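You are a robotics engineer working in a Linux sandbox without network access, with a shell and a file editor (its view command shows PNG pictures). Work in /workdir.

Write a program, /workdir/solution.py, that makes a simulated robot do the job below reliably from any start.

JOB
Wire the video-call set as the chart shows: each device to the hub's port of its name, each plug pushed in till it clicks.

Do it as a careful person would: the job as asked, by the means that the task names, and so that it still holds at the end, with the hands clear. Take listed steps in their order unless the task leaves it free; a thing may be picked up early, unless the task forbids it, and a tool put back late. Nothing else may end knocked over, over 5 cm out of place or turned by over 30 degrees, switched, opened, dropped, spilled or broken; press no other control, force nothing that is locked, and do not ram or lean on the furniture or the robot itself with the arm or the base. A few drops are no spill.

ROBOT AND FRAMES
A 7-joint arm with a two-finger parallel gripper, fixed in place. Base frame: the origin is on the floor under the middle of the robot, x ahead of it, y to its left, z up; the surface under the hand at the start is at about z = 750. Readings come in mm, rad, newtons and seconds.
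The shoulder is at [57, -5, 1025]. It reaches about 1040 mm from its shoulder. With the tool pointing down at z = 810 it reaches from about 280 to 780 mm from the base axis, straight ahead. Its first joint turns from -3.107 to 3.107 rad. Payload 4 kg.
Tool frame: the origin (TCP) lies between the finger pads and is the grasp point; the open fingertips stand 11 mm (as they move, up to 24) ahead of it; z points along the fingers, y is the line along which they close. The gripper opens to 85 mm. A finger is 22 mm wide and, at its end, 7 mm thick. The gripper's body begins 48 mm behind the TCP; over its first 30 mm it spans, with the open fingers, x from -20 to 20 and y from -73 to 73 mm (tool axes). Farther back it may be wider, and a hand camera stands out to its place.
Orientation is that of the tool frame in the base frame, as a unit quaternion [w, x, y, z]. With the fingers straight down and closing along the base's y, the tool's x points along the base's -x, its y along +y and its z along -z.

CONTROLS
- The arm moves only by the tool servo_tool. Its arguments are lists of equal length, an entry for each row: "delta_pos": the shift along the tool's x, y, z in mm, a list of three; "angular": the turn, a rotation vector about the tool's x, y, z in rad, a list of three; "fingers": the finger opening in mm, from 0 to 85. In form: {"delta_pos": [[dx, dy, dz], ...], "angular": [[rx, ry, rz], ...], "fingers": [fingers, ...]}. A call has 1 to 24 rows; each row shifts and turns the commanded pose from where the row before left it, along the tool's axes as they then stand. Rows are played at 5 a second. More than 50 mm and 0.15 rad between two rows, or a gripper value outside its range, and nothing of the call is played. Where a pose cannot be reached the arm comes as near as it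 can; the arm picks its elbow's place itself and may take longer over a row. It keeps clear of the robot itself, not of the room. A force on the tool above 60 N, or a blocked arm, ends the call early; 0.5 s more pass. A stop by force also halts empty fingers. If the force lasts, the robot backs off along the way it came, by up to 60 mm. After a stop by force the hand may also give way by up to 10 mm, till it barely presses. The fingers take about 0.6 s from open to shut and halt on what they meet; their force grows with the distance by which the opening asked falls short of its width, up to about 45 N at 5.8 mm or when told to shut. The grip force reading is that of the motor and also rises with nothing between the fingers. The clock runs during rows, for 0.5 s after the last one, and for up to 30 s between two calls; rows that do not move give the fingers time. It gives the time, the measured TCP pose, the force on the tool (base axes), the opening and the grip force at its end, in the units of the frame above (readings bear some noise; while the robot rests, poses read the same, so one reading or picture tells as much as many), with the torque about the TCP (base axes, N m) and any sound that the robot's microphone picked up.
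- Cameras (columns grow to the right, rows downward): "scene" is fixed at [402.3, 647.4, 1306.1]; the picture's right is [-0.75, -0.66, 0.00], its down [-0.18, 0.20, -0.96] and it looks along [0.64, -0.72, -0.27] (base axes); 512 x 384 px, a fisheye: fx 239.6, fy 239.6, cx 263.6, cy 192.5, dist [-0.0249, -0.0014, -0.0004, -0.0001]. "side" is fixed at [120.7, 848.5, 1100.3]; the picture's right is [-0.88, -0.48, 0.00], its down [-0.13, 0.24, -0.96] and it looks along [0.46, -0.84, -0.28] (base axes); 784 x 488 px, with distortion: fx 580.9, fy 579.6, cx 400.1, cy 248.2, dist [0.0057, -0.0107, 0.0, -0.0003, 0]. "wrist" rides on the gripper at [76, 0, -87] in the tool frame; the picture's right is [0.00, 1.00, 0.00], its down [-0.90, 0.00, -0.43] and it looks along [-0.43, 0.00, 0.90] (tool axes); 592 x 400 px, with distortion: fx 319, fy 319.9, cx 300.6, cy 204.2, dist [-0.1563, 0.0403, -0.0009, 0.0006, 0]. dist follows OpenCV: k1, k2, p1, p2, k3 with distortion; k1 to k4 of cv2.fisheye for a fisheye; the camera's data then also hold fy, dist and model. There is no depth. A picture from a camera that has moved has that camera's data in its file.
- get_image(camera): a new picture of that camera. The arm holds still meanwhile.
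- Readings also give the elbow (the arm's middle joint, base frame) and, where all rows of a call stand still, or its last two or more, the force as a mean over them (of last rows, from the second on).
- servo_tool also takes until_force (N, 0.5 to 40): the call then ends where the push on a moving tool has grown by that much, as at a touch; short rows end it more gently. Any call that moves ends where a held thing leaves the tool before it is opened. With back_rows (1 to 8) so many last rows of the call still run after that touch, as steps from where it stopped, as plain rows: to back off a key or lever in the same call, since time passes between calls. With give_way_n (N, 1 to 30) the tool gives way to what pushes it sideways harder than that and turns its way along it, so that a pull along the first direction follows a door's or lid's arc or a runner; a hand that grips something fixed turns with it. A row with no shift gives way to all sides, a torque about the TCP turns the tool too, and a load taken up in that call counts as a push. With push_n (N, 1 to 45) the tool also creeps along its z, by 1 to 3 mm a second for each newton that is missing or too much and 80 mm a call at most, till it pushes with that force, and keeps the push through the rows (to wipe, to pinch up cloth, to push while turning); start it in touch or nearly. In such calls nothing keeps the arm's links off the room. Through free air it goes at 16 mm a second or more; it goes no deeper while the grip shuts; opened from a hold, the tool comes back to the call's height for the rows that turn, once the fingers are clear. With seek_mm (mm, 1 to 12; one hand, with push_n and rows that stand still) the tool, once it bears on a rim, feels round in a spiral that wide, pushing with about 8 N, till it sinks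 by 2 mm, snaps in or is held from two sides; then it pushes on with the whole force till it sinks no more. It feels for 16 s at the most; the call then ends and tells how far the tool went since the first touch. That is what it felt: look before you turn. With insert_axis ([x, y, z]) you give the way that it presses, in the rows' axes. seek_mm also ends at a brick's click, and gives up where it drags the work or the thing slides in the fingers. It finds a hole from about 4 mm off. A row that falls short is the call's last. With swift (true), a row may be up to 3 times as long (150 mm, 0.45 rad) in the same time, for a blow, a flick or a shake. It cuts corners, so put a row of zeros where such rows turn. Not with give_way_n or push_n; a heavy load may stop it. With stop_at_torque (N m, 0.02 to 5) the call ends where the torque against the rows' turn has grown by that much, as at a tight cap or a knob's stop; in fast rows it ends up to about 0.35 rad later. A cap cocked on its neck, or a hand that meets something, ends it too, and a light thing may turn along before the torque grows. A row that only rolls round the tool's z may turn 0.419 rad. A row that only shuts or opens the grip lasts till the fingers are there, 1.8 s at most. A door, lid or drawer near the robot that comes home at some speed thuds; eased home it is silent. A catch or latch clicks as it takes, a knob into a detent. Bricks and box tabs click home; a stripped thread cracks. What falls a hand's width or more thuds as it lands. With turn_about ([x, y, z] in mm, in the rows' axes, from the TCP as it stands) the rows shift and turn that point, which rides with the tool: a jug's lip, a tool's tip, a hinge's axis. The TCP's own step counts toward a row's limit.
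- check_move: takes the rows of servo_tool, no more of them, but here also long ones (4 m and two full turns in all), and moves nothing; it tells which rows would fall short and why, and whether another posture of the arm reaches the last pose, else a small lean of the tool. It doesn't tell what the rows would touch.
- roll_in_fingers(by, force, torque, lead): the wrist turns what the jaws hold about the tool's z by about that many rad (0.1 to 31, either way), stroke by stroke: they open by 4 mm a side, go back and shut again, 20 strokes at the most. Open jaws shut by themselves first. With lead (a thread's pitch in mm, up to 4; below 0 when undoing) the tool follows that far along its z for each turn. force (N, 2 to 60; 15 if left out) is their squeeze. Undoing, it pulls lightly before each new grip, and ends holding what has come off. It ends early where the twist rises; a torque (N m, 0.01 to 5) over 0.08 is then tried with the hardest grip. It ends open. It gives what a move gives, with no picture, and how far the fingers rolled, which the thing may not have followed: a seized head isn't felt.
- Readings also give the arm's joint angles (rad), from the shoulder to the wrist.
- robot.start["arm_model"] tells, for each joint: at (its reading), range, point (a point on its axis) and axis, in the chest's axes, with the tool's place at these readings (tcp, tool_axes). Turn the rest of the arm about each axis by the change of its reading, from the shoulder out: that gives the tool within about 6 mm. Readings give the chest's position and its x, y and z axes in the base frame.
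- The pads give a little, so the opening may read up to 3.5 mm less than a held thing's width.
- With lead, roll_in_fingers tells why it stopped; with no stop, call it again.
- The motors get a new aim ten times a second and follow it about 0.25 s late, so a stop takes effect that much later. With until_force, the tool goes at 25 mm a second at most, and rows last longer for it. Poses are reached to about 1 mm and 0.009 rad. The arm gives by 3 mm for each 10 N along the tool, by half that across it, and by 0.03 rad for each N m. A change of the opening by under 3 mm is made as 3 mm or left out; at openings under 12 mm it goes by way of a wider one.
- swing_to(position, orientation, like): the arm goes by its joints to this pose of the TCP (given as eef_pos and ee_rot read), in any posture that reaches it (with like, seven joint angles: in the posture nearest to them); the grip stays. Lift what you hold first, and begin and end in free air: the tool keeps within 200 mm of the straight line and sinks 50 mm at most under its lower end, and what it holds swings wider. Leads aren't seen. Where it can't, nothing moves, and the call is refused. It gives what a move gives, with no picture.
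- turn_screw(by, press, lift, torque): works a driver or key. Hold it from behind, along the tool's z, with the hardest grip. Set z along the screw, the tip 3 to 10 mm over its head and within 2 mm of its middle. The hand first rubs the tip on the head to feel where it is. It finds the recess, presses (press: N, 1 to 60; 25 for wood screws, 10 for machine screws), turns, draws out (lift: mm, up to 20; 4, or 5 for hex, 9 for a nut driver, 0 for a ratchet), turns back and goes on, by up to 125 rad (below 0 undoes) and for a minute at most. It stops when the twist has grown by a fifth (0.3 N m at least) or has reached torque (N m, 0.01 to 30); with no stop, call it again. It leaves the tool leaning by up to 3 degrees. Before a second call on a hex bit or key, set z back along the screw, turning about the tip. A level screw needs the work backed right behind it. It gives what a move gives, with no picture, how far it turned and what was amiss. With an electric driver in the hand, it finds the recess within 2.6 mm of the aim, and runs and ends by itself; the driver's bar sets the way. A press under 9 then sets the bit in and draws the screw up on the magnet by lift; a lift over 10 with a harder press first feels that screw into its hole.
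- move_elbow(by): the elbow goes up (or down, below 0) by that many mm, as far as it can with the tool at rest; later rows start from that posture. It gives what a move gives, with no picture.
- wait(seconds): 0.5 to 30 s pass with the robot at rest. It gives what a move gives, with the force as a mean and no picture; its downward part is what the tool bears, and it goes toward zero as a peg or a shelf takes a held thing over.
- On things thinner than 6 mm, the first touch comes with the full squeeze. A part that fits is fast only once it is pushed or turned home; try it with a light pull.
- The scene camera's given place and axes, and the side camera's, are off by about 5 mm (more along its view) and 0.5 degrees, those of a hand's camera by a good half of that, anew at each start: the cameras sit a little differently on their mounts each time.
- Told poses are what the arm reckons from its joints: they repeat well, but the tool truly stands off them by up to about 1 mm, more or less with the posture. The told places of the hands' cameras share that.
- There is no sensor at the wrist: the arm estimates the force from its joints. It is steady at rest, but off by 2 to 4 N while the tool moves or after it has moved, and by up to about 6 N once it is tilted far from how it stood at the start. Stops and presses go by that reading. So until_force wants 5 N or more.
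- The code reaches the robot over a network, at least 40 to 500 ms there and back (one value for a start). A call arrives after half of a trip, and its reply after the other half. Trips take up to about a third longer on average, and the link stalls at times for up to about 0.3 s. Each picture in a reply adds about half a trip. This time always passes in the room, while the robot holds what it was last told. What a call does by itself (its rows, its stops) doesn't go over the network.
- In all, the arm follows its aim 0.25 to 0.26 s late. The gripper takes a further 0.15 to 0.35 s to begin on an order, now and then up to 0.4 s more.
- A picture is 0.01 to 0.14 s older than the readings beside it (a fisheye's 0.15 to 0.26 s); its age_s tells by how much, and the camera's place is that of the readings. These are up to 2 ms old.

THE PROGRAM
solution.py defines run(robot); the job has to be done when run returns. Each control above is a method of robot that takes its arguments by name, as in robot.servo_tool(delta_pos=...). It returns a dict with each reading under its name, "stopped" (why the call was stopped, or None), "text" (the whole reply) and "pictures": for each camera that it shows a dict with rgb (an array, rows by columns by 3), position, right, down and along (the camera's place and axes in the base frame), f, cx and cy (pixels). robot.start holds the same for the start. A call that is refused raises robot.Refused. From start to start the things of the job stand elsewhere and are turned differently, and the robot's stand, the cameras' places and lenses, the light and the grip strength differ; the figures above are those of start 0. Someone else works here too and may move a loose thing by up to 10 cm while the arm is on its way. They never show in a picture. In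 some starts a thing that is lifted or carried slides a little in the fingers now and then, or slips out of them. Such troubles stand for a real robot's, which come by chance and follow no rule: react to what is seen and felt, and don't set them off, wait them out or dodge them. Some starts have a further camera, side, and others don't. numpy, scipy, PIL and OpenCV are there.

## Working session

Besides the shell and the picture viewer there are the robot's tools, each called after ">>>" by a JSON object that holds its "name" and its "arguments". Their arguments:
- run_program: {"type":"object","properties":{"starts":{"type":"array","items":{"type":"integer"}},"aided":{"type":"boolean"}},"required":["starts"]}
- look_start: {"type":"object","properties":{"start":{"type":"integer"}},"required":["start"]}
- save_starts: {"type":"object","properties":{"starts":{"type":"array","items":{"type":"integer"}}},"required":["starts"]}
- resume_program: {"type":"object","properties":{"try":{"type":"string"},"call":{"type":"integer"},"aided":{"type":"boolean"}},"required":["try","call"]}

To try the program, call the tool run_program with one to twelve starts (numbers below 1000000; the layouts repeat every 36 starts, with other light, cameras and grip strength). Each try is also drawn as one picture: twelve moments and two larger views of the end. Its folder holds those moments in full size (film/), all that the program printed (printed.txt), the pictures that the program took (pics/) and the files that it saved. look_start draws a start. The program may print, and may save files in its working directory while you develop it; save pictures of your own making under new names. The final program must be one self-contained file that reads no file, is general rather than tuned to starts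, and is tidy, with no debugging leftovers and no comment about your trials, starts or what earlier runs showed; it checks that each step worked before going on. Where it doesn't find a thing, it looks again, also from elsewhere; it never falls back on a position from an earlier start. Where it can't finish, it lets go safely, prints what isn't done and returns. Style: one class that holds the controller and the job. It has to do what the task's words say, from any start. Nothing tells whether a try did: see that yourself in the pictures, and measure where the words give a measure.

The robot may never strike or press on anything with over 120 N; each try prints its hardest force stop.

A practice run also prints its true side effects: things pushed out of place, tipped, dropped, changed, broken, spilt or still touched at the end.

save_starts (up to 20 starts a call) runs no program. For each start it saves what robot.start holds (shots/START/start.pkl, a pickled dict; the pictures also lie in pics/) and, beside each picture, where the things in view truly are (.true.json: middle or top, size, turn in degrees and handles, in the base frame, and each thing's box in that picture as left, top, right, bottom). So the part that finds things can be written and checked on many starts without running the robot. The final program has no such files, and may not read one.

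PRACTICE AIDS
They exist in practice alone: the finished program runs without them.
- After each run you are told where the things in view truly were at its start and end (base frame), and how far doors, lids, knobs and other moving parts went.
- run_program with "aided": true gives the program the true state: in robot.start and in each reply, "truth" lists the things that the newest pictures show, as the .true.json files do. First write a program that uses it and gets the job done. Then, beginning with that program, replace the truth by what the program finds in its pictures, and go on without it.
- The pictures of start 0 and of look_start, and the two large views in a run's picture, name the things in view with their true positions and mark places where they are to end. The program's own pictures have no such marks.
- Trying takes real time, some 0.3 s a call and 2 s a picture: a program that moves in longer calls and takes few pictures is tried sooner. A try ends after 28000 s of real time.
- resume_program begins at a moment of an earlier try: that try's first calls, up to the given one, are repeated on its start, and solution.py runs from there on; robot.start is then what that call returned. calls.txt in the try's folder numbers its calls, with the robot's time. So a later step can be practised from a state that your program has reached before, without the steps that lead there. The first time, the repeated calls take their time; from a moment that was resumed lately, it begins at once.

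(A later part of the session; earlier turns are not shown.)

View /workdir/runs/037_start49/film.png

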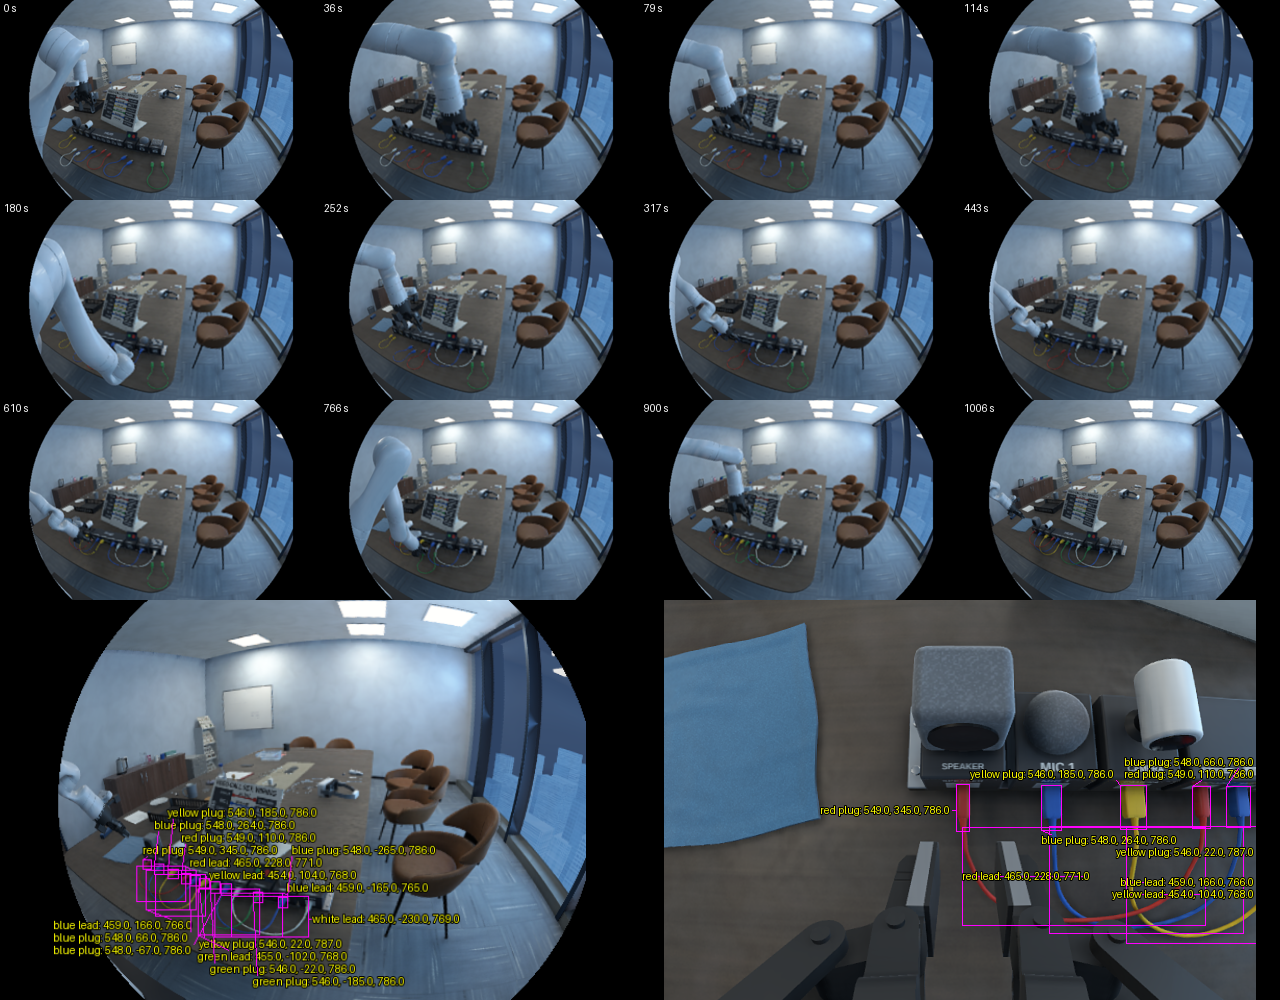

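>>> {"name": "run_program", "arguments": {"starts": [1026,2035,3044,4053,5062,6071,7080,8089,9098,10107,11116,12125]}}

```text
start 1026: the program ran to its end; ended at 840 s after 474 calls; force stops 0; side effects: none; picture: runs/038_start1026/film.png
truly, at the start (base frame, mm): red lead middle [350.0, -66.0, 752.0]; red plug middle [438.0, -11.0, 756.0], turned -74.0 degrees; red plug middle [453.0, -65.0, 756.0], turned -74.0 degrees; blue lead middle [367.0, 78.0, 753.0]; blue plug middle [466.0, 108.0, 756.0], turned -89.0 degrees; blue plug middle [467.0, 52.0, 756.0], turned -89.0 degrees; yellow lead middle [305.0, 345.0, 751.0]; yellow plug middle [401.0, 378.0, 755.0], turned -87.0 degrees; yellow plug middle [404.0, 322.0, 755.0], turned -87.0 degrees; green lead middle [321.0, -313.0, 752.0]; green plug middle [420.0, -292.0, 755.0], turned -94.0 degrees; green plug middle [416.0, -348.0, 755.0], turned -94.0 degrees; blue lead middle [370.0, -191.0, 753.0]; blue plug middle [473.0, -183.0, 756.0], turned -101.0 degrees; blue plug middle [462.0, -238.0, 756.0], turned -101.0 degrees; white lead middle [345.0, 200.0, 752.0]
truly, at the end (base frame, mm): red lead middle [464.0, 228.0, 772.0]; red plug middle [549.0, 345.0, 786.0], turned -90.0 degrees; red plug middle [548.0, 110.0, 786.0], turned -91.0 degrees; blue lead middle [459.0, 165.0, 766.0]; blue plug middle [548.0, 264.0, 786.0], turned -88.0 degrees; blue plug middle [548.0, 66.0, 786.0], turned -91.0 degrees; yellow lead middle [454.0, 102.0, 767.0]; yellow plug middle [546.0, 184.0, 786.0], turned -88.0 degrees; yellow plug middle [546.0, 22.0, 786.0], turned -91.0 degrees; green lead middle [454.0, -103.0, 767.0]; green plug middle [546.0, -22.0, 786.0], turned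 -90.0 degrees; green plug middle [546.0, -185.0, 786.0], turned -91.0 degrees; blue lead middle [459.0, -165.0, 766.0]; blue plug middle [548.0, -66.0, 786.0], turned -90.0 degrees; blue plug middle [548.0, -265.0, 786.0], turned -92.0 degrees; white lead middle [464.0, -228.0, 773.0]
Looking again, since the plug doesn't find the port.
All six leads are wired.
home 12 rounds 19 setbacks 1

start 2035: the program ran to its end; ended at 1043 s after 544 calls; force stops 0; side effects: none; picture: runs/038_start2035/film.png
truly, at the start (base frame, mm): red lead middle [355.0, 49.0, 752.0]; red plug middle [451.0, 88.0, 756.0], turned -84.0 degrees; red plug middle [457.0, 33.0, 756.0], turned -84.0 degrees; blue lead middle [363.0, 218.0, 753.0]; blue plug middle [466.0, 209.0, 757.0], turned -111.0 degrees; blue plug middle [446.0, 156.0, 756.0], turned -111.0 degrees; yellow lead middle [379.0, 485.0, 752.0]; yellow plug middle [478.0, 505.0, 755.0], turned -95.0 degrees; yellow plug middle [473.0, 449.0, 755.0], turned -95.0 degrees; green lead middle [366.0, -235.0, 754.0]; green plug middle [464.0, -259.0, 755.0], turned -120.0 degrees; green plug middle [436.0, -307.0, 755.0], turned -120.0 degrees; blue lead middle [331.0, -153.0, 752.0]; blue plug middle [412.0, -89.0, 756.0], turned -67.0 degrees; blue plug middle [434.0, -141.0, 756.0], turned -67.0 degrees; white lead middle [401.0, 280.0, 754.0]
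truly, at the end (base frame, mm): red lead middle [465.0, 327.0, 772.0]; red plug middle [549.0, 445.0, 786.0], turned -90.0 degrees; red plug middle [549.0, 210.0, 786.0], turned -90.0 degrees; blue lead middle [459.0, 266.0, 766.0]; blue plug middle [548.0, 364.0, 786.0], turned -89.0 degrees; blue plug middle [548.0, 166.0, 786.0], turned -91.0 degrees; yellow lead middle [454.0, 203.0, 768.0]; yellow plug middle [546.0, 284.0, 787.0], turned -89.0 degrees; yellow plug middle [546.0, 122.0, 786.0], turned -91.0 degrees; green lead middle [454.0, -3.0, 767.0]; green plug middle [546.0, 77.0, 786.0], turned -89.0 degrees; green plug middle [546.0, -85.0, 786.0], turned -91.0 degrees; blue lead middle [457.0, -65.0, 770.0]; blue plug middle [548.0, 34.0, 786.0], turned -90.0 degrees; blue plug middle [548.0, -164.0, 786.0], turned -92.0 degrees; white lead middle [464.0, -128.0, 778.0]
Looking again, since there is no good way to go on from this view.
Looking again, since the arm was held up on its way.
Looking again, since the arm was held up on its way.
All six leads are wired.
home 12 rounds 27 setbacks 3

start 3044: the program ran to its end; ended at 924 s after 430 calls; force stops 0; side effects: none; picture: runs/038_start3044/film.png
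truly, at the start (base frame, mm): red lead middle [534.0, 61.0, 753.0]; red plug middle [633.0, 28.0, 756.0], turned -125.0 degrees; red plug middle [600.0, -18.0, 756.0], turned -123.0 degrees; blue lead middle [533.0, 112.0, 755.0]; blue plug middle [624.0, 143.0, 756.0], turned -87.0 degrees; blue plug middle [639.0, 103.0, 757.0], turned -81.0 degrees; yellow lead middle [525.0, 333.0, 754.0]; yellow plug middle [589.0, 413.0, 755.0], turned -55.0 degrees; yellow plug middle [620.0, 366.0, 755.0], turned -54.0 degrees; green lead middle [541.0, -263.0, 752.0]; green plug middle [638.0, -235.0, 755.0], turned -89.0 degrees; green plug middle [639.0, -291.0, 755.0], turned -89.0 degrees; blue lead middle [519.0, -81.0, 753.0]; blue plug middle [621.0, -89.0, 756.0], turned -110.0 degrees; blue plug middle [602.0, -141.0, 756.0], turned -110.0 degrees; white lead middle [546.0, 264.0, 753.0]
truly, at the end (base frame, mm): red lead middle [614.0, 277.0, 774.0]; red plug middle [699.0, 395.0, 786.0], turned -90.0 degrees; red plug middle [699.0, 160.0, 786.0], turned -90.0 degrees; blue lead middle [608.0, 216.0, 769.0]; blue plug middle [698.0, 314.0, 786.0], turned -89.0 degrees; blue plug middle [698.0, 116.0, 786.0], turned -91.0 degrees; yellow lead middle [604.0, 153.0, 772.0]; yellow plug middle [696.0, 72.0, 786.0], turned 89.0 degrees; yellow plug middle [696.0, 234.0, 786.0], turned 92.0 degrees; green lead middle [604.0, -54.0, 769.0]; green plug middle [696.0, 28.0, 786.0], turned -89.0 degrees; green plug middle [696.0, -135.0, 787.0], turned -91.0 degrees; blue lead middle [609.0, -116.0, 766.0]; blue plug middle [698.0, -17.0, 786.0], turned -89.0 degrees; blue plug middle [698.0, -215.0, 786.0], turned -91.0 degrees; white lead middle [614.0, -178.0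, 770.0]
All six leads are wired.
home 12 rounds 19 setbacks 0

start 4053: the program ran to its end; ended at 772 s after 430 calls; force stops 0; side effects: none; picture: runs/038_start4053/film.png
truly, at the start (base frame, mm): red lead middle [429.0, 80.0, 753.0]; red plug middle [533.0, 73.0, 756.0], turned -109.0 degrees; red plug middle [514.0, 20.0, 756.0], turned -109.0 degrees; blue lead middle [442.0, 225.0, 753.0]; blue plug middle [545.0, 223.0, 756.0], turned -107.0 degrees; blue plug middle [528.0, 169.0, 756.0], turned -107.0 degrees; yellow lead middle [462.0, 499.0, 752.0]; yellow plug middle [559.0, 528.0, 755.0], turned -90.0 degrees; yellow plug middle [559.0, 472.0, 755.0], turned -90.0 degrees; green lead middle [356.0, -264.0, 750.0]; green plug middle [434.0, -200.0, 755.0], turned -67.0 degrees; green plug middle [457.0, -251.0, 755.0], turned -67.0 degrees; blue lead middle [383.0, -93.0, 752.0]; blue plug middle [475.0, -46.0, 756.0], turned -79.0 degrees; blue plug middle [485.0, -101.0, 756.0], turned -79.0 degrees; white lead middle [435.0, 344.0, 753.0]
truly, at the end (base frame, mm): red lead middle [515.0, 328.0, 772.0]; red plug middle [599.0, 445.0, 786.0], turned -90.0 degrees; red plug middle [599.0, 210.0, 786.0], turned -91.0 degrees; blue lead middle [508.0, 266.0, 766.0]; blue plug middle [598.0, 365.0, 786.0], turned -89.0 degrees; blue plug middle [597.0, 167.0, 786.0], turned -91.0 degrees; yellow lead middle [504.0, 203.0, 768.0]; yellow plug middle [596.0, 285.0, 786.0], turned -89.0 degrees; yellow plug middle [596.0, 122.0, 786.0], turned -91.0 degrees; green lead middle [504.0, -4.0, 767.0]; green plug middle [596.0, 77.0, 786.0], turned -88.0 degrees; green plug middle [596.0, -84.0, 786.0], turned -91.0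 degrees; blue lead middle [509.0, -65.0, 766.0]; blue plug middle [598.0, 34.0, 786.0], turned -90.0 degrees; blue plug middle [598.0, -165.0, 786.0], turned -91.0 degrees; white lead middle [514.0, -128.0, 772.0]
All six leads are wired.
home 12 rounds 18 setbacks 0

start 5062: the program ran to its end; ended at 1318 s after 686 calls; force stops 0; side effects: none; picture: runs/038_start5062/film.png
truly, at the start (base frame, mm): red lead middle [465.0, 29.0, 753.0]; red plug middle [527.0, 113.0, 756.0], turned -52.0 degrees; red plug middle [561.0, 69.0, 756.0], turned -52.0 degrees; blue lead middle [451.0, 266.0, 753.0]; blue plug middle [540.0, 319.0, 756.0], turned -75.0 degrees; blue plug middle [554.0, 265.0, 756.0], turned -75.0 degrees; yellow lead middle [458.0, 606.0, 752.0]; yellow plug middle [559.0, 600.0, 755.0], turned -109.0 degrees; yellow plug middle [540.0, 547.0, 755.0], turned -109.0 degrees; green lead middle [376.0, -105.0, 752.0]; green plug middle [475.0, -129.0, 755.0], turned -120.0 degrees; green plug middle [447.0, -177.0, 755.0], turned -120.0 degrees; blue lead middle [434.0, -78.0, 755.0]; blue plug middle [519.0, -13.0, 756.0], turned -68.0 degrees; blue plug middle [539.0, -65.0, 756.0], turned -68.0 degrees; white lead middle [435.0, 415.0, 753.0]
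truly, at the end (base frame, mm): red lead middle [514.0, 428.0, 772.0]; red plug middle [599.0, 545.0, 786.0], turned -90.0 degrees; red plug middle [599.0, 310.0, 786.0], turned -91.0 degrees; blue lead middle [509.0, 364.0, 766.0]; blue plug middle [598.0, 464.0, 786.0], turned -88.0 degrees; blue plug middle [598.0, 266.0, 786.0], turned -91.0 degrees; yellow lead middle [504.0, 303.0, 767.0]; yellow plug middle [596.0, 384.0, 786.0], turned -88.0 degrees; yellow plug middle [596.0, 222.0, 786.0], turned -91.0 degrees; green lead middle [504.0, 96.0, 767.0]; green plug middle [595.0, 177.0, 786.0], turned -89.0 degrees; green plug middle [596.0, 15.0, 786.0], turned -92.0 degrees; blue lead middle [552.0, 51.0, 782.0]; blue plug middle [598.0, 134.0, 786.0], turned 90.0 degrees; blue plug middle [598.0, -65.0, 786.0], turned -92.0 degrees; white lead middle [513.0, -28.0, 776.0]
Looking again, since the blue lead isn't where it was.
Looking again, since the blue lead isn't where it was.
Looking again, since there is no good way to go on from this view.
Looking again, since the blue cable isn't between the fingers, or not alone.
Looking again, since the blue plug isn't gripped by its sides.
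Looking again, since there is no good way to go on from this view.
Looking again, since the blue cable isn't between the fingers, or not alone.
Looking again, since the blue cable isn't between the fingers, or not alone.
All six leads are wired.
home 12 rounds 36 setbacks 8

start 6071: the program ran to its end; ended at 894 s after 459 calls; force stops 0; side effects: none; picture: runs/038_start6071/film.png
truly, at the start (base frame, mm): red lead middle [493.0, 189.0, 754.0]; red plug middle [592.0, 164.0, 756.0], turned -120.0 degrees; red plug middle [568.0, 115.0, 756.0], turned -120.0 degrees; blue lead middle [498.0, 282.0, 753.0]; blue plug middle [604.0, 297.0, 756.0], turned -94.0 degrees; blue plug middle [590.0, 245.0, 757.0], turned -95.0 degrees; yellow lead middle [429.0, 572.0, 752.0]; yellow plug middle [526.0, 541.0, 755.0], turned -124.0 degrees; yellow plug middle [495.0, 495.0, 755.0], turned -124.0 degrees; green lead middle [413.0, -148.0, 751.0]; green plug middle [501.0, -97.0, 755.0], turned -76.0 degrees; green plug middle [515.0, -151.0, 755.0], turned -76.0 degrees; blue lead middle [443.0, -11.0, 752.0]; blue plug middle [526.0, 50.0, 756.0], turned -70.0 degrees; blue plug middle [545.0, -2.0, 756.0], turned -70.0 degrees; white lead middle [457.0, 445.0, 753.0]
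truly, at the end (base frame, mm): red lead middle [565.0, 428.0, 774.0]; red plug middle [649.0, 310.0, 786.0], turned 89.0 degrees; red plug middle [649.0, 545.0, 786.0], turned 90.0 degrees; blue lead middle [558.0, 364.0, 768.0]; blue plug middle [649.0, 464.0, 786.0], turned -89.0 degrees; blue plug middle [648.0, 266.0, 786.0], turned -91.0 degrees; yellow lead middle [554.0, 304.0, 770.0]; yellow plug middle [646.0, 385.0, 786.0], turned -90.0 degrees; yellow plug middle [646.0, 222.0, 786.0], turned -91.0 degrees; green lead middle [554.0, 96.0, 768.0]; green plug middle [646.0, 177.0, 786.0], turned -89.0 degrees; green plug middle [646.0, 15.0, 786.0], turned -91.0 degrees; blue lead middle [559.0, 34.0, 766.0]; blue plug middle [648.0, 134.0, 786.0], turned -90.0 degrees; blue plug middle [648.0, -65.0, 786.0], turned -91.0 degrees; white lead middle [564.0, -29.0, 770.0]
All six leads are wired.
home 12 rounds 21 setbacks 0

start 7080: the program ran to its end; ended at 1054 s after 479 calls; force stops 0; side effects: none; picture: runs/038_start7080/film.png
truly, at the start (base frame, mm): red lead middle [524.0, -18.0, 754.0]; red plug middle [586.0, 68.0, 756.0], turned -51.0 degrees; red plug middle [617.0, 21.0, 756.0], turned -51.0 degrees; blue lead middle [559.0, 177.0, 754.0]; blue plug middle [662.0, 181.0, 756.0], turned -103.0 degrees; blue plug middle [649.0, 127.0, 756.0], turned -103.0 degrees; yellow lead middle [541.0, 517.0, 752.0]; yellow plug middle [637.0, 485.0, 755.0], turned -125.0 degrees; yellow plug middle [605.0, 439.0, 755.0], turned -125.0 degrees; green lead middle [437.0, -216.0, 748.0]; green plug middle [538.0, -213.0, 755.0], turned -104.0 degrees; green plug middle [524.0, -267.0, 755.0], turned -104.0 degrees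; blue lead middle [542.0, -79.0, 754.0]; blue plug middle [645.0, -95.0, 756.0], turned -114.0 degrees; blue plug middle [620.0, -146.0, 756.0], turned -116.0 degrees; white lead middle [526.0, 239.0, 753.0]
truly, at the end (base frame, mm): red lead middle [614.0, 328.0, 770.0]; red plug middle [699.0, 444.0, 786.0], turned -89.0 degrees; red plug middle [698.0, 210.0, 786.0], turned -91.0 degrees; blue lead middle [609.0, 265.0, 766.0]; blue plug middle [698.0, 364.0, 786.0], turned -88.0 degrees; blue plug middle [698.0, 166.0, 786.0], turned -91.0 degrees; yellow lead middle [604.0, 205.0, 767.0]; yellow plug middle [696.0, 285.0, 786.0], turned -91.0 degrees; yellow plug middle [696.0, 122.0, 785.0], turned -91.0 degrees; green lead middle [604.0, -2.0, 768.0]; green plug middle [696.0, 77.0, 786.0], turned -88.0 degrees; green plug middle [696.0, -84.0, 786.0], turned -92.0 degrees; blue lead middle [609.0, -65.0, 766.0]; blue plug middle [698.0, 34.0, 786.0], turned -90.0 degrees; blue plug middle [698.0, -165.0, 786.0], turned -92.0 degrees; white lead middle [615.0, -127.0, 772.0]
All six leads are wired.
home 12 rounds 21 setbacks 0

start 8089: the program ran to its end; ended at 803 s after 465 calls; force stops 0; side effects: none; picture: runs/038_start8089/film.png
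truly, at the start (base frame, mm): red lead middle [521.0, -78.0, 753.0]; red plug middle [623.0, -56.0, 756.0], turned -93.0 degrees; red plug middle [620.0, -112.0, 756.0], turned -93.0 degrees; blue lead middle [558.0, 62.0, 753.0]; blue plug middle [661.0, 56.0, 756.0], turned -109.0 degrees; blue plug middle [642.0, 3.0, 756.0], turned -109.0 degrees; yellow lead middle [549.0, 329.0, 752.0]; yellow plug middle [624.0, 397.0, 755.0], turned -64.0 degrees; yellow plug middle [648.0, 347.0, 755.0], turned -64.0 degrees; green lead middle [545.0, -307.0, 752.0]; green plug middle [646.0, -298.0, 755.0], turned -101.0 degrees; green plug middle [635.0, -353.0, 755.0], turned -101.0 degrees; blue lead middle [508.0, -254.0, 754.0]; blue plug middle [597.0, -203.0, 756.0], turned -78.0 degrees; blue plug middle [611.0, -258.0, 757.0], turned -76.0 degrees; white lead middle [465.0, 201.0, 752.0]
truly, at the end (base frame, mm): red lead middle [614.0, 229.0, 772.0]; red plug middle [699.0, 345.0, 786.0], turned -90.0 degrees; red plug middle [698.0, 110.0, 786.0], turned -91.0 degrees; blue lead middle [608.0, 164.0, 769.0]; blue plug middle [698.0, 264.0, 786.0], turned -88.0 degrees; blue plug middle [698.0, 66.0, 786.0], turned -91.0 degrees; yellow lead middle [604.0, 103.0, 766.0]; yellow plug middle [696.0, 184.0, 786.0], turned -89.0 degrees; yellow plug middle [696.0, 22.0, 786.0], turned -91.0 degrees; green lead middle [604.0, -102.0, 767.0]; green plug middle [696.0, -23.0, 786.0], turned -90.0 degrees; green plug middle [695.0, -185.0, 786.0], turned -92.0 degrees; blue lead middle [609.0, -166.0, 766.0]; blue plug middle [698.0, -67.0, 786.0], turned -89.0 degrees; blue plug middle [698.0, -265.0, 786.0], turned -92.0 degrees; white lead middle [615.0,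 -228.0, 772.0]
All six leads are wired.
home 12 rounds 20 setbacks 0

start 9098: the program ran to its end; ended at 720 s after 416 calls; force stops 0; side effects: none; picture: runs/038_start9098/film.png
truly, at the start (base frame, mm): red lead middle [348.0, 78.0, 752.0]; red plug middle [452.0, 85.0, 756.0], turned -102.0 degrees; red plug middle [440.0, 30.0, 756.0], turned -102.0 degrees; blue lead middle [385.0, 239.0, 753.0]; blue plug middle [488.0, 229.0, 756.0], turned -112.0 degrees; blue plug middle [468.0, 177.0, 756.0], turned -111.0 degrees; yellow lead middle [368.0, 429.0, 752.0]; yellow plug middle [465.0, 459.0, 755.0], turned -89.0 degrees; yellow plug middle [466.0, 403.0, 755.0], turned -89.0 degrees; green lead middle [363.0, -206.0, 752.0]; green plug middle [463.0, -189.0, 755.0], turned -96.0 degrees; green plug middle [457.0, -245.0, 755.0], turned -96.0 degrees; blue lead middle [363.0, -34.0, 753.0]; blue plug middle [462.0, -65.0, 756.0], turned -123.0 degrees; blue plug middle [431.0, -112.0, 756.0], turned -123.0 degrees; white lead middle [344.0, 314.0, 754.0]
truly, at the end (base frame, mm): red lead middle [465.0, 327.0, 772.0]; red plug middle [549.0, 445.0, 786.0], turned -90.0 degrees; red plug middle [548.0, 210.0, 786.0], turned -90.0 degrees; blue lead middle [459.0, 265.0, 766.0]; blue plug middle [549.0, 364.0, 786.0], turned -89.0 degrees; blue plug middle [548.0, 166.0, 786.0], turned -91.0 degrees; yellow lead middle [454.0, 203.0, 768.0]; yellow plug middle [547.0, 285.0, 786.0], turned -90.0 degrees; yellow plug middle [546.0, 122.0, 787.0], turned -91.0 degrees; green lead middle [454.0, -2.0, 770.0]; green plug middle [546.0, 78.0, 786.0], turned -90.0 degrees; green plug middle [546.0, -85.0, 786.0], turned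 -92.0 degrees; blue lead middle [459.0, -66.0, 766.0]; blue plug middle [548.0, 33.0, 786.0], turned -89.0 degrees; blue plug middle [548.0, -165.0, 786.0], turned -91.0 degrees; white lead middle [465.0, -127.0, 771.0]
All six leads are wired.
home 12 rounds 18 setbacks 0

start 10107: the program ran to its end; ended at 845 s after 428 calls; force stops 0; side effects: none; picture: runs/038_start10107/film.png
truly, at the start (base frame, mm): red lead middle [410.0, 48.0, 753.0]; red plug middle [512.0, 70.0, 756.0], turned -93.0 degrees; red plug middle [509.0, 14.0, 756.0], turned -93.0 degrees; blue lead middle [383.0, 220.0, 753.0]; blue plug middle [483.0, 241.0, 756.0], turned -94.0 degrees; blue plug middle [480.0, 185.0, 756.0], turned -94.0 degrees; yellow lead middle [330.0, 411.0, 754.0]; yellow plug middle [416.0, 465.0, 755.0], turned -75.0 degrees; yellow plug middle [431.0, 409.0, 756.0], turned -74.0 degrees; green lead middle [370.0, -207.0, 753.0]; green plug middle [474.0, -215.0, 756.0], turned -108.0 degrees; green plug middle [451.0, -263.0, 755.0], turned -109.0 degrees; blue lead middle [380.0, -155.0, 754.0]; blue plug middle [451.0, -86.0, 756.0], turned -65.0 degrees; blue plug middle [485.0, -131.0, 756.0], turned -62.0 degrees; white lead middle [372.0, 343.0, 753.0]
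truly, at the end (base frame, mm): red lead middle [465.0, 328.0, 771.0]; red plug middle [549.0, 445.0, 786.0], turned -90.0 degrees; red plug middle [549.0, 210.0, 786.0], turned -91.0 degrees; blue lead middle [458.0, 262.0, 768.0]; blue plug middle [548.0, 365.0, 786.0], turned -89.0 degrees; blue plug middle [548.0, 166.0, 786.0], turned -91.0 degrees; yellow lead middle [454.0, 207.0, 767.0]; yellow plug middle [546.0, 285.0, 786.0], turned -89.0 degrees; yellow plug middle [546.0, 122.0, 786.0], turned -91.0 degrees; green lead middle [454.0, -1.0, 767.0]; green plug middle [546.0, 78.0, 786.0], turned -89.0 degrees; green plug middle [545.0, -84.0, 786.0], turned -94.0 degrees; blue lead middle [459.0, -65.0, 766.0]; blue plug middle [548.0, 34.0, 786.0], turned -90.0 degrees; blue plug middle [548.0, -165.0, 786.0], turned -92.0 degrees; white lead middle [464.0, -128.0, 772.0]
All six leads are wired.
home 12 rounds 19 setbacks 0

start 11116: the program ran to its end; ended at 879 s after 459 calls; force stops 0; side effects: none; picture: runs/038_start11116/film.png
truly, at the start (base frame, mm): red lead middle [516.0, -75.0, 753.0]; red plug middle [585.0, 3.0, 756.0], turned -57.0 degrees; red plug middle [615.0, -45.0, 756.0], turned -57.0 degrees; blue lead middle [510.0, 60.0, 753.0]; blue plug middle [576.0, 123.0, 756.0], turned -65.0 degrees; blue plug middle [620.0, 89.0, 756.0], turned -66.0 degrees; yellow lead middle [482.0, 438.0, 752.0]; yellow plug middle [581.0, 416.0, 755.0], turned -118.0 degrees; yellow plug middle [554.0, 367.0, 755.0], turned -118.0 degrees; green lead middle [535.0, -288.0, 754.0]; green plug middle [634.0, -287.0, 755.0], turned -107.0 degrees; green plug middle [624.0, -342.0, 755.0], turned -105.0 degrees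; blue lead middle [545.0, -199.0, 753.0]; blue plug middle [646.0, -173.0, 756.0], turned -89.0 degrees; blue plug middle [644.0, -230.0, 757.0], turned -94.0 degrees; white lead middle [511.0, 165.0, 753.0]
truly, at the end (base frame, mm): red lead middle [615.0, 278.0, 772.0]; red plug middle [699.0, 395.0, 786.0], turned -90.0 degrees; red plug middle [699.0, 160.0, 786.0], turned -91.0 degrees; blue lead middle [609.0, 215.0, 766.0]; blue plug middle [698.0, 314.0, 786.0], turned -89.0 degrees; blue plug middle [698.0, 116.0, 786.0], turned -91.0 degrees; yellow lead middle [604.0, 153.0, 767.0]; yellow plug middle [696.0, 235.0, 786.0], turned -89.0 degrees; yellow plug middle [696.0, 72.0, 786.0], turned -91.0 degrees; green lead middle [604.0, -51.0, 768.0]; green plug middle [696.0, 27.0, 786.0], turned -88.0 degrees; green plug middle [696.0, -135.0, 786.0], turned -91.0 degrees; blue lead middle [609.0, -115.0, 766.0]; blue plug middle [698.0, -17.0, 786.0], turned -89.0 degrees; blue plug middle [698.0, -215.0, 786.0], turned -91.0 degrees; white lead middle [614.0, -177.0, 772.0]
Looking again, since there is no good way to go on from this view.
All six leads are wired.
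home 12 rounds 23 setbacks 1

start 12125: the program ran to its end; ended at 927 s after 486 calls; force stops 0; side effects: none; picture: runs/038_start12125/film.png
truly, at the start (base frame, mm): red lead middle [496.0, -33.0, 755.0]; red plug middle [583.0, 25.0, 756.0], turned -72.0 degrees; red plug middle [599.0, -28.0, 756.0], turned -73.0 degrees; blue lead middle [496.0, 196.0, 753.0]; blue plug middle [599.0, 190.0, 756.0], turned -109.0 degrees; blue plug middle [581.0, 137.0, 756.0], turned -109.0 degrees; yellow lead middle [408.0, 467.0, 751.0]; yellow plug middle [507.0, 448.0, 755.0], turned -117.0 degrees; yellow plug middle [482.0, 398.0, 755.0], turned -117.0 degrees; green lead middle [489.0, -233.0, 752.0]; green plug middle [586.0, -204.0, 755.0], turned -89.0 degrees; green plug middle [587.0, -260.0, 755.0], turned -89.0 degrees; blue lead middle [505.0, -100.0, 753.0]; blue plug middle [606.0, -80.0, 756.0], turned -93.0 degrees; blue plug middle [602.0, -135.0, 756.0], turned -94.0 degrees; white lead middle [512.0, 343.0, 753.0]
truly, at the end (base frame, mm): red lead middle [565.0, 328.0, 770.0]; red plug middle [649.0, 445.0, 786.0], turned -90.0 degrees; red plug middle [648.0, 210.0, 786.0], turned -91.0 degrees; blue lead middle [559.0, 265.0, 766.0]; blue plug middle [649.0, 364.0, 786.0], turned -89.0 degrees; blue plug middle [648.0, 166.0, 786.0], turned -91.0 degrees; yellow lead middle [554.0, 205.0, 768.0]; yellow plug middle [646.0, 285.0, 786.0], turned -90.0 degrees; yellow plug middle [646.0, 122.0, 786.0], turned -92.0 degrees; green lead middle [553.0, -2.0, 767.0]; green plug middle [646.0, 77.0, 786.0], turned -88.0 degrees; green plug middle [645.0, -84.0, 786.0], turned -94.0 degrees; blue lead middle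 [559.0, -66.0, 766.0]; blue plug middle [648.0, 33.0, 786.0], turned -90.0 degrees; blue plug middle [648.0, -165.0, 786.0], turned -91.0 degrees; white lead middle [565.0, -133.0, 771.0]
Looking again, since the red cable isn't between the fingers, or not alone.
Looking again, since the red cable isn't between the fingers, or not alone.
All six leads are wired.
home 12 rounds 23 setbacks 2
```

```bash
cd /workdir && for d in runs/038_*; do echo -n "$d snaps $(grep -c "snap'\]" $d/log.txt) sleeve $(grep -c sleeve $d/log.txt) stops $(grep -c STOP $d/log.txt) caught $(grep -c CAUGHT $d/log.txt) maxseat $(grep ' seat ' $d/log.txt | tail -12 | awk '{print $6}' | sort -g | tail -1); "; done; echo; python3 tmp/probes.py '038_*' | sed 's/np.float64//g' | grep -v "^\[" | cut -c1-260 | head -20; grep -B5 "held up" runs/038_start2035/log.txt | cut -c1-250; grep -E "steps|SETBACK|pinch|gap|roll|CAUGHT" runs/038_start5062/log.txt | sed -E "s/\), \(/ | /g; s/'//g" | cut -c1-130 | awk -F'#' '{split($2,a,"]"); if (a[1]>250) print}' | head -60
```

```text
runs/038_start10107 snaps 12 sleeve 0 stops 0 caught 0 maxseat 0.8; runs/038_start1026 snaps 12 sleeve 0 stops 0 caught 0 maxseat 1.3; runs/038_start11116 snaps 12 sleeve 0 stops 0 caught 0 maxseat 0.6; runs/038_start12125 snaps 12 sleeve 0 stops 0 caught 0 maxseat 1.2; runs/038_start2035 snaps 12 sleeve 0 stops 16 caught 8 maxseat 1.4; runs/038_start3044 snaps 12 sleeve 0 stops 0 caught 0 maxseat 1.7; runs/038_start4053 snaps 12 sleeve 0 stops 0 caught 0 maxseat 1.6; runs/038_start5062 snaps 12 sleeve 0 stops 0 caught 0 maxseat 1.1; runs/038_start6071 snaps 12 sleeve 0 stops 0 caught 0 maxseat 0.5; runs/038_start7080 snaps 12 sleeve 0 stops 0 caught 0 maxseat 1.3; runs/038_start8089 snaps 12 sleeve 0 stops 0 caught 0 maxseat 1.1; runs/038_start9098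 snaps 12 sleeve 0 stops 0 caught 0 maxseat 1.2; 
145 Counter({('blue', 1): 41, ('white', 1): 24, ('red', 1): 23, ('green', 1): 21, ('yellow', 1): 21, ('blue', 2): 4, ('yellow', 2): 2, ('blue', 3): 2, ('yellow', 7): 1, ('green', 2): 1, ('red', 3): 1, ('yellow', 3): 1, ('blue', 4): 1, ('green', 4): 1, ('green'
038_start1026 303 yellow dip 0.067 ih [ 0.802 -0.612  0.015] 0.73 140 False [(0.0, 1.1, (1.1)), (-0.4, 2.8, (1.1)), (-0.4, -0.8, (1.1)), (1.3, 1.1, (1.3)), (-1.4, 1.1, (1.6)), (0.0, 5.0, (1.5)), (0.0, -3.0, (1.6))]
038_start12125 324 yellow dip 0.033 ih [-2.042 -0.544  0.026] 0.79 153 True [(0.0, 1.1, (0.4)), (-0.4, 2.8, (0.8))]
038_start3044 145 blue dip -0.049 ih [ 0.21  -0.804 -0.009] 0.73 91 True [(0.0, 1.1, (0.1)), (-0.4, 2.8, (4.8))]
038_start3044 226 yellow dip 0.011 ih [ 0.215 -1.15  -0.007] 0.77 109 True [(0.0, 1.1, (0.4)), (-0.4, 2.8, (1.9))]
038_start3044 388 green dip -0.011 ih [ 1.422 -1.23  -0.005] 0.75 107 True [(0.0, 1.1, (0.1)), (-0.4, 2.8, (3.7))]
038_start4053 33 blue dip 0.0 ih [ 0.652 -1.389  0.01 ] 0.68 98 True [(0.0, 1.1, (0.6)), (-0.4, 2.8, (0.5)), (-0.4, -0.8, (2.3))]
038_start4053 99 blue dip 0.008 ih [ 0.778 -1.366  0.017] 0.77 159 True [(0.0, 1.1, (0.1)), (-0.4, 2.8, (5.6))]
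038_start4053 358 red dip 0.0 ih [ 0.454 -1.38   0.009] 0.79 57 True [(0.0, 1.1, (0.6)), (-0.4, 2.8, (0.4)), (-0.4, -0.8, (6.1))]
038_start6071 84 blue dip -0.014 ih [ 2.    -0.512 -0.003] 0.74 162 True [(0.0, 1.1, (1.7)), (-0.4, 2.8, (5.3))]
038_start7080 69 blue dip 0.032 ih [ 0.894 -1.243 -0.003] 0.88 166 True [(0.0, 1.1, (1.5)), (-0.4, 2.8, (1.4)), (-0.4, -0.8, (5.4))]
038_start7080 123 blue dip -0.033 ih [ 0.866 -1.018 -0.029] 0.82 92 True [(0.0, 1.1, (1.8)), (-0.4, 2.8, (5.0))]
038_start7080 401 yellow dip -0.013 ih [ 1.511 -1.58   0.007] 0.77 140 True [(0.0, 1.1, (1.4)), (-0.4, 2.8, (1.4)), (-0.4, -0.8, (2.6))]
038_start8089 56 blue dip -0.033 ih [1.391 0.067 0.026] 0.82 165 True [(0.0, 1.1, (0.6)), (-0.4, 2.8, (0.7)), (-0.4, -0.8, (0.7)), (1.3, 1.1, (4.9))]
038_start8089 307 green dip 0.006 ih [ 1.293 -0.077  0.003] 0.76 114 True [(0.0, 1.1, (0.8)), (-0.4, 2.8, (1.0)), (-0.4, -0.8, (1.0)), (1.3, 1.1, (4.5))]
038_start9098 340 green dip 0.012 ih [-0.796 -0.751  0.027] 0.64 24 True [(0.0, 1.1, (0.2)), (-0.4, 2.8, (-0.5)), (-0.4, -0.8, (-2.1)), (1.3, 1.1, (-0.8)), (-1.4, 1.1, (0.9))]
red 24 yaw 0.0206 0.0162 0.046 dip 0.004 0.024 1 x 0.39 0.85
blue 48 yaw 0.0008 0.0148 0.029 dip 0.004 0.026 5 x 0.48 0.91
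yellow 25 yaw 0.0122 0.0111 0.03 dip 0.024 0.024 7 x 0.55 0.93
green 24 yaw 0.0128 0.0113 0.03 dip 0.03 0.041 9 x 0.48 0.94
[453 #220] checkpoint [-265.0, -185.0, -66.0, -22.0, 265.0]
[457 #223] joints [0.672, 0.169, -0.166, 1.775, 0.25, 1.037, -0.942]
[457 #223] scene [('red', [([-114.0, -13.0], 0.1, 1.1), ([-107.0, -69.0], 0.1, 1.0)], 67, ['SPEAKER'], None), ('blue', [([-102.0, 170.0], -0.7, 1.2)], 68, ['MIC 1'], 265.0), ('yellow', [([-88.0, 350.0], -0.1, 1.2), ([-83.0, 407.0], 0.0, 1.1)], 67, ['
[457 #223] steps [(0.0, 'plug', 'blue', 'MIC 1'), (1.4, 'tug', 'blue', 'MIC 1'), (3.7, 'plug', 'blue', 'MIC 1'), (8.0, 'drag', 'blue', None)]
[463 #224]    STOP None eef_pos: [374.7, 283.7, 859.2] / contact_force: [-1.1, 0.1, 1.8] / finger_gap: 24.7 / grip_force: 0.1 / joint angles: [1.962, 0.78, 1.084, 2.347, 1.197, 0.005, -3.032] / out of reach, approached as far as the arm can: row 7 (r
[463 #224] SETBACK the arm was held up on its way 
--
[520 #254] checkpoint [-265.0, -185.0, -66.0, -22.0, 265.0]
[528 #257] joints [0.733, 0.173, -0.098, 1.766, 0.236, 1.047, -0.932]
[528 #257] scene [('red', [([-114.0, -13.0], 0.1, 1.2), ([-107.0, -69.0], 0.1, 1.1)], 67, ['SPEAKER'], None), ('blue', [([-128.0, 182.0], -0.9, 1.2)], 67, ['MIC 1'], 265.0), ('yellow', [([-88.0, 350.0], -0.1, 1.1), ([-83.0, 407.0], -0.0, 1.1)], 67, [
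[528 #257] steps [(1.5, 'plug', 'blue', 'MIC 1'), (2.8, 'tug', 'blue', 'MIC 1'), (5.4, 'plug', 'blue', 'MIC 1'), (8.0, 'drag', 'blue', None)]
[534 #258]    STOP None eef_pos: [353.2, 316.6, 823.3] / contact_force: [-1.0, 0.4, 0.2] / finger_gap: 25.2 / grip_force: 0.0 / joint angles: [1.918, 0.909, 0.766, 2.1, 0.698, 0.45, -3.063] / out of reach, approached as far as the arm can: row 9 (row
[534 #258] SETBACK the arm was held up on its way 
[471 #252] pinched 0.0 44.1 [0.52 0.62 3.19]
[471 #252] SETBACK the blue cable isnt between the fingers, or not alone 
[493 #266] steps [(3.8, carry, green, PANEL | 5.5, carry, white, POWER | 8.0, drag, blue, None | 10.2, tug, white, None | 10.4, tu
[502 #268] pinch green [-286. -281.] shift [ 0.4 -0.3] 0.79
[507 #271] pinched 2.0 44.8 [1.53 0.86 0.2 ]
[544 #280] steps [(2.2, plug, green, PANEL | 2.3, plug, green, PANEL | 5.2, carry, green, PANEL)]
[556 #286] gap 16.0 45.2 [ 0.73 -0.8  -1.14] [ 0.278  0.257  0.539  0.003  0.001 -0.004] [-0. -0.  0. -0.  0.  0.]
[574 #300] steps [(0.0, plug, green, PANEL | 1.2, tug, green, PANEL | 3.6, plug, green, PANEL | 8.0, drag, green, None)]
[586 #306] gap 16.0 45.2 [ 2.03 -1.32 -1.77] [-0.27  -0.612 -0.711 -0.001  0.005 -0.   ] [-0.  0.  0. -0. -0. -0.]
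[620 #328] steps [(0.1, drag, blue, None | 6.9, carry, white, POWER | 8.1, drag, blue, None | 10.2, tug, white, None | 10.4, tug, 
[628 #330] pinch blue [-207. -261.] shift [-1.1 -5.4] 0.96
[633 #333] pinched 2.0 44.5 [1.03 0.54 3.37]
[661 #347] steps [(1.6, drag, blue, None | 5.9, carry, white, POWER | 9.6, drag, blue, None | 10.2, tug, white, None | 10.4, tug, 
[669 #349] pinch blue [-206. -313.] shift [ 0.9 -4.4] 0.94
[674 #352] pinched 2.0 44.4 [1.21 0.23 3.13]
[701 #366] steps [(3.0, drag, blue, None | 3.1, carry, white, POWER | 10.2, tug, white, None | 10.4, tug, white, None | 10.5, draw
[710 #368] pinch blue [-197. -393.] shift [ 0.3 -0.4] 0.94
[715 #371] pinched 1.7 44.0 [ 2.33 -0.66  3.1 ]
[751 #389] steps [(2.1, tug, blue, MIC 2 | 5.3, plug, blue, MIC 2 | 5.6, carry, white, POWER | 10.2, tug, white, None | 10.4, tug,
[760 #391] pinch blue [-194. -257.] shift [ 1.6 -1.2] 0.84
[765 #394] pinched 2.0 44.4 [1.68 0.75 1.43]
[792 #403] steps [(4.1, tug, blue, MIC 2 | 12.9, drag, blue, None)]
[796 #405] pinch blue [ -73. -128.] shift [-0.4  0.9] 0.91
[801 #408] pinched 2.4 45.0 [-0.01 -0.59  3.1 ]
[828 #417] steps [(5.1, plug, blue, MIC 2 | 6.6, tug, blue, MIC 2 | 12.6, drag, blue, None)]
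[841 #423] gap 18.0 44.8 [1.12 0.05 0.21] [-0.169 -0.032  0.57  -0.003  0.     0.001] [-0.  0.  0. -0.  0.  0.]
[841 #423] SETBACK the blue plug isnt gripped by its sides 
[861 #435] steps [(5.4, carry, white, POWER | 6.3, tug, blue, MIC 2 | 6.6, plug, blue, MIC 2 | 10.2, tug, white, None | 10.4, tug,
[869 #437] pinch white [-230.  195.] shift [0.5 0.2] 0.78
[874 #440] pinched 3.1 44.6 [0.   0.23 3.58]
[916 #453] steps [(5.1, plug, white, POWER | 8.5, carry, white, POWER | 11.2, plug, white, POWER)]
[926 #459] gap 13.3 44.7 [ 1.04 -1.34 -0.54] [-0.47   0.097 -0.221  0.004  0.002  0.   ] [ 0.  0.  0. -0. -0. -0.]
[945 #474] steps [(1.3, tug, white, POWER | 8.0, drag, white, None)]
[950 #476] pinch white [-137. -294.] shift [-0.2  0.4] 0.89
[955 #479] pinched 2.7 44.7 [0.74 0.06 3.84]
[974 #487] steps [(0.0, plug, white, POWER | 2.7, tug, white, POWER | 4.2, plug, white, POWER | 8.0, drag, white, None)]
[985 #493] gap 12.9 44.6 [ 0.32 -0.62  1.87] [-0.031 -0.196  0.201 -0.002 -0.001 -0.003] [0. 0. 0. 0. 0. 0.]
[1022 #515] steps [(2.8, plug, red, SPEAKER | 3.6, tug, blue, MIC 2 | 4.4, carry, red, SPEAKER | 5.1, plug, blue, MIC 2 | 5.1, plu
[1036 #521] gap 11.9 44.3 [ 1.24 -1.88 -0.65] [-0.633  0.315  0.144  0.004  0.003 -0.004] [ 0.  0.  0.  0.  0. -0.]
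[1062 #539] steps [(0.0, plug, red, SPEAKER | 1.4, tug, red, SPEAKER | 3.9, plug, red, SPEAKER | 8.0, drag, red, None)]
[1074 #545] gap 11.9 44.7 [ 0.86 -0.12 -1.7 ] [-0.117 -0.497 -0.457 -0.002 -0.003 -0.001] [ 0.  0.  0. -0. -0.  0.]
[1100 #566] steps [(3.2, tug, blue, MIC 2 | 5.1, plug, blue, MIC 2 | 8.0, drag, blue, None)]
[1106 #568] pinch blue [-129. -130.] shift [ 0.1 -0.5] 0.71
[1111 #571] pinched 2.4 45.0 [ 0.65 -1.46  2.73]
[1133 #579] steps [(8.5, tug, blue, MIC 2 | 9.2, drag, blue, None)]
[1133 #579] SETBACK there is no good way to go on from this view 
[1147 #589] steps [(13.1, tug, blue, MIC 2)]
[1154 #591] pinch blue [-101. -207.] shift [-3.6 -1.7] 0.83
[1158 #594] pinched 0.0 36.3 [-0.2  -0.46  2.24]
[1158 #594] SETBACK the blue cable isnt between the fingers, or not alone 
[1185 #609] steps [(9.4, drag, blue, None | 14.6, tug, blue, MIC 2)]
[1192 #611] pinch blue [ -98. -212.] shift [-7.2 -3.4] 0.57
[1197 #614] pinched 0.0 36.2 [ 0.74 -0.08  0.17]
[1197 #614] SETBACK the blue cable isnt between the fingers, or not alone 
[1216 #625] steps [(5.9, tug, blue, MIC 2 | 9.6, drag, blue, None)]
[1223 #627] pinch blue [-147. -251.] shift [-0.5 -0.2] 0.91
[1228 #630] pinched 3.1 44.8 [ 1.53 -0.19  3.49]
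[1254 #639] steps [(0.0, plug, blue, MIC 2 | 3.3, plug, blue, MIC 2 | 6.4, tug, blue, MIC 2 | 9.6, drag, blue, None)]
[1264 #645] gap 15.3 45.1 [ 1.03 -1.8  -1.53] [ 0.143 -0.017 -0.391  0.002  0.    -0.002] [ 0. -0.  0. -0. -0. -0.]
```

```bash
cd /workdir && grep -E "STOP|CAUGHT|unwound|SETBACK" runs/038_start2035/log.txt | sed -E 's/contact_force: //; s/finger_gap.*joint angles/j/; s/out of reach, approached as far as the arm can//; s/joints allow.*//; s/ \(1 is at the shoulder\)//' | cut -c1-230 | head -36; sed -n '224,226p;258,259p' runs/038_start2035/calls.txt | cut -c1-300
```

```text
[10 #1] unwound [ 0.696  0.457 -0.035  1.246  0.016  1.44   2.412] [0.627, 0.504, -0.003, 1.302, 0.0, 1.339, -0.625]
[39 #21] unwound [ 0.86   0.138  1.07   2.332  0.471  0.159 -0.771] [-0.283, 0.309, -0.028, 1.606, 0.012, 1.223, 0.251]
[96 #41] unwound [-0.342  0.586 -1.389  1.894  0.623  1.203  0.305] [0.433, 0.377, -0.017, 1.508, 0.007, 1.255, -0.447]
[98 #43] SETBACK there is no good way to go on from this view 
[164 #66] unwound [ 0.36  -0.117  0.344  2.059  0.047  0.944 -0.035] [-0.089, 0.284, -0.101, 1.646, 0.031, 1.215, -0.021]
[202 #88] unwound [-0.873 -0.124 -0.738  2.04  -0.147  0.946  0.202] [-0.098, 0.284, -0.112, 1.644, 0.035, 1.216, -0.024]
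[235 #102] unwound [ 0.054 -0.11   0.07   2.063  0.003  0.932  0.009] [-0.087, 0.281, -0.098, 1.649, 0.031, 1.211, -0.017]
[278 #123] unwound [ 0.508  0.253  0.951  2.115  2.337 -0.545 -2.14 ] [-0.239, 0.3, -0.045, 1.62, 0.014, 1.223, 0.19]
[323 #150] unwound [-1.321  0.391 -1.002  2.1    0.318  0.272  0.15 ] [-0.377, 0.351, 0.01, 1.545, -0.003, 1.248, 0.391]
[326 #153] unwound [-0.328 -0.082 -0.056  2.04  -0.089  0.941  0.311] [-0.229, 0.291, -0.087, 1.634, 0.026, 1.216, 0.138]
[366 #176] unwound [ 1.084  0.286  1.176  2.147 -0.614  0.445  0.487] [0.084, 0.283, 0.0, 1.642, 0.002, 1.216, -0.084]
[420 #196] unwound [ 0.147  0.525 -1.112  1.784  0.51   1.157  0.155] [0.62, 0.503, -0.014, 1.307, 0.009, 1.332, -0.634]
[463 #224]    STOP None eef_pos: [374.7, 283.7, 859.2] / [-1.1, 0.1, 1.8] / j: [1.962, 0.78, 1.084, 2.347, 1.197, 0.005, -3.032] / : row 7 (row 7: the arm would meet the robot's body; short by 20.0 mm and 0.105 rad) / 
[463 #224] SETBACK the arm was held up on its way 
[464 #225]    STOP None eef_pos: [364.2, 284.1, 869.0] / [-0.4, 0.4, -0.4] / j: [1.965, 0.698, 1.019, 2.351, 1.182, 0.108, -3.012] / : row 1 (row 1: the arm would meet the robot's body; short by 6.0 mm and 0.0 rad) / 
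[465 #226]    STOP None eef_pos: [364.8, 283.9, 883.1] / [-1.8, -0.5, -1.0] / j: [1.957, 0.627, 0.991, 2.339, 1.096, 0.182, -2.896] / : row 1 (row 1: the arm would meet the robot's body; short by 16.0 mm and 0.0 rad) / 
[465 #226] CAUGHT -1.2 False
[468 #228]    STOP None eef_pos: [364.5, 283.9, 883.2] / [-1.7, -0.5, 0.7] / j: [1.955, 0.627, 0.983, 2.339, 1.119, 0.19, -1.73] / : row 1 (row 1: the arm would meet the robot's body; short by 38.0 mm and 0.0 rad) / 
[468 #228] CAUGHT 2.4 False
[471 #229]    STOP None eef_pos: [364.4, 284.0, 883.4] / [-1.5, 0.1, 1.2] / j: [1.957, 0.627, 0.983, 2.339, 1.126, 0.19, -3.023] / : row 11 (row 11: the arm would meet the robot's body; short by 0.0 mm and 0.052 rad) / 
[472 #230]    STOP None eef_pos: [364.5, 284.0, 883.4] / [-1.6, 0.1, 1.1] / j: [1.957, 0.627, 0.983, 2.339, 1.126, 0.19, -3.019] / : row 1 (row 1: the arm would meet the robot's body; short by 38.0 mm and 0.0 rad) / 
[472 #230] CAUGHT -2.4 False
[477 #232]    STOP None eef_pos: [364.7, 284.1, 883.3] / [-2.1, -0.4, 1.3] / j: [1.955, 0.627, 0.979, 2.339, 1.133, 0.194, -0.63] / : row 1 (row 1: the arm would meet the robot's body; short by 38.0 mm and 0.0 rad) / 
[477 #232] CAUGHT 1.2 False
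[481 #234]    STOP None eef_pos: [364.6, 284.3, 883.1] / [-1.1, -0.2, -0.2] / j: [1.958, 0.63, 0.991, 2.34, 1.119, 0.182, -1.81] / : row 1 (row 1: the arm would meet the robot's body; short by 38.0 mm and 0.0 rad) / 
[485 #235] unwound [ 1.958  0.63   0.991  2.34   1.119  0.182 -1.81 ] [0.63, 0.478, 0.042, 1.346, -0.017, 1.316, -0.59]
[497 #244] unwound [ 0.024  0.18   0.955  1.829 -0.389  1.086  1.073] [-0.445, 0.38, 0.019, 1.503, -0.009, 1.257, 0.466]
[534 #258]    STOP None eef_pos: [353.2, 316.6, 823.3] / [-1.0, 0.4, 0.2] / j: [1.918, 0.909, 0.766, 2.1, 0.698, 0.45, -3.063] / : row 9 (row 9: the arm would meet the robot's body; short by 11.0 mm and 0.052 rad) / 
[534 #258] SETBACK the arm was held up on its way 
[534 #259]    STOP None eef_pos: [345.8, 317.6, 829.4] / [-0.4, -1.0, -0.4] / j: [1.932, 0.885, 0.759, 2.101, 0.689, 0.476, -3.053] / : row 1 (row 1: the arm would meet the robot's body; short by 10.0 mm and 0.0 rad) / 
[536 #260]    STOP None eef_pos: [345.5, 317.7, 910.3] / [-1.4, -0.9, -1.8] / j: [1.981, 0.675, 0.82, 2.07, 0.656, 0.66, -2.871] / : row 3 (row 3: the arm would meet the robot's body; short by 18.0 mm and 0.0 rad) / 
[536 #260] CAUGHT -1.2 False
[539 #262]    STOP None eef_pos: [346.1, 317.8, 909.7] / [-2.0, 0.4, -0.8] / j: [1.908, 0.639, 0.705, 2.068, 0.757, 0.709, -1.772] / : row 1 (row 1: the arm would meet the robot's body; short by 25.0 mm and 0.0 rad) / 
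[539 #262] CAUGHT 2.4 False
[542 #263]    STOP None eef_pos: [345.2, 317.7, 910.2] / [-1.5, -0.3, 0.5] / j: [1.986, 0.675, 0.829, 2.073, 0.654, 0.653, -3.056] / : row 12 (row 12: the arm would meet the robot's body; short by 0.0 mm and 0.087 rad) / 
[543 #264]    STOP None eef_pos: [345.2, 317.7, 912.9] / [-1.8, -0.4, -0.2] / j: [1.988, 0.668, 0.831, 2.07, 0.654, 0.661, -3.049] / : row 1 (row 1: the arm would meet the robot's body; short by 22.0 mm and 0.0 rad) / 
224 463.2 s servo_tool
225 464.0 s servo_tool
226 464.9 s servo_tool
258 533.5 s servo_tool
259 534.4 s servo_tool
```

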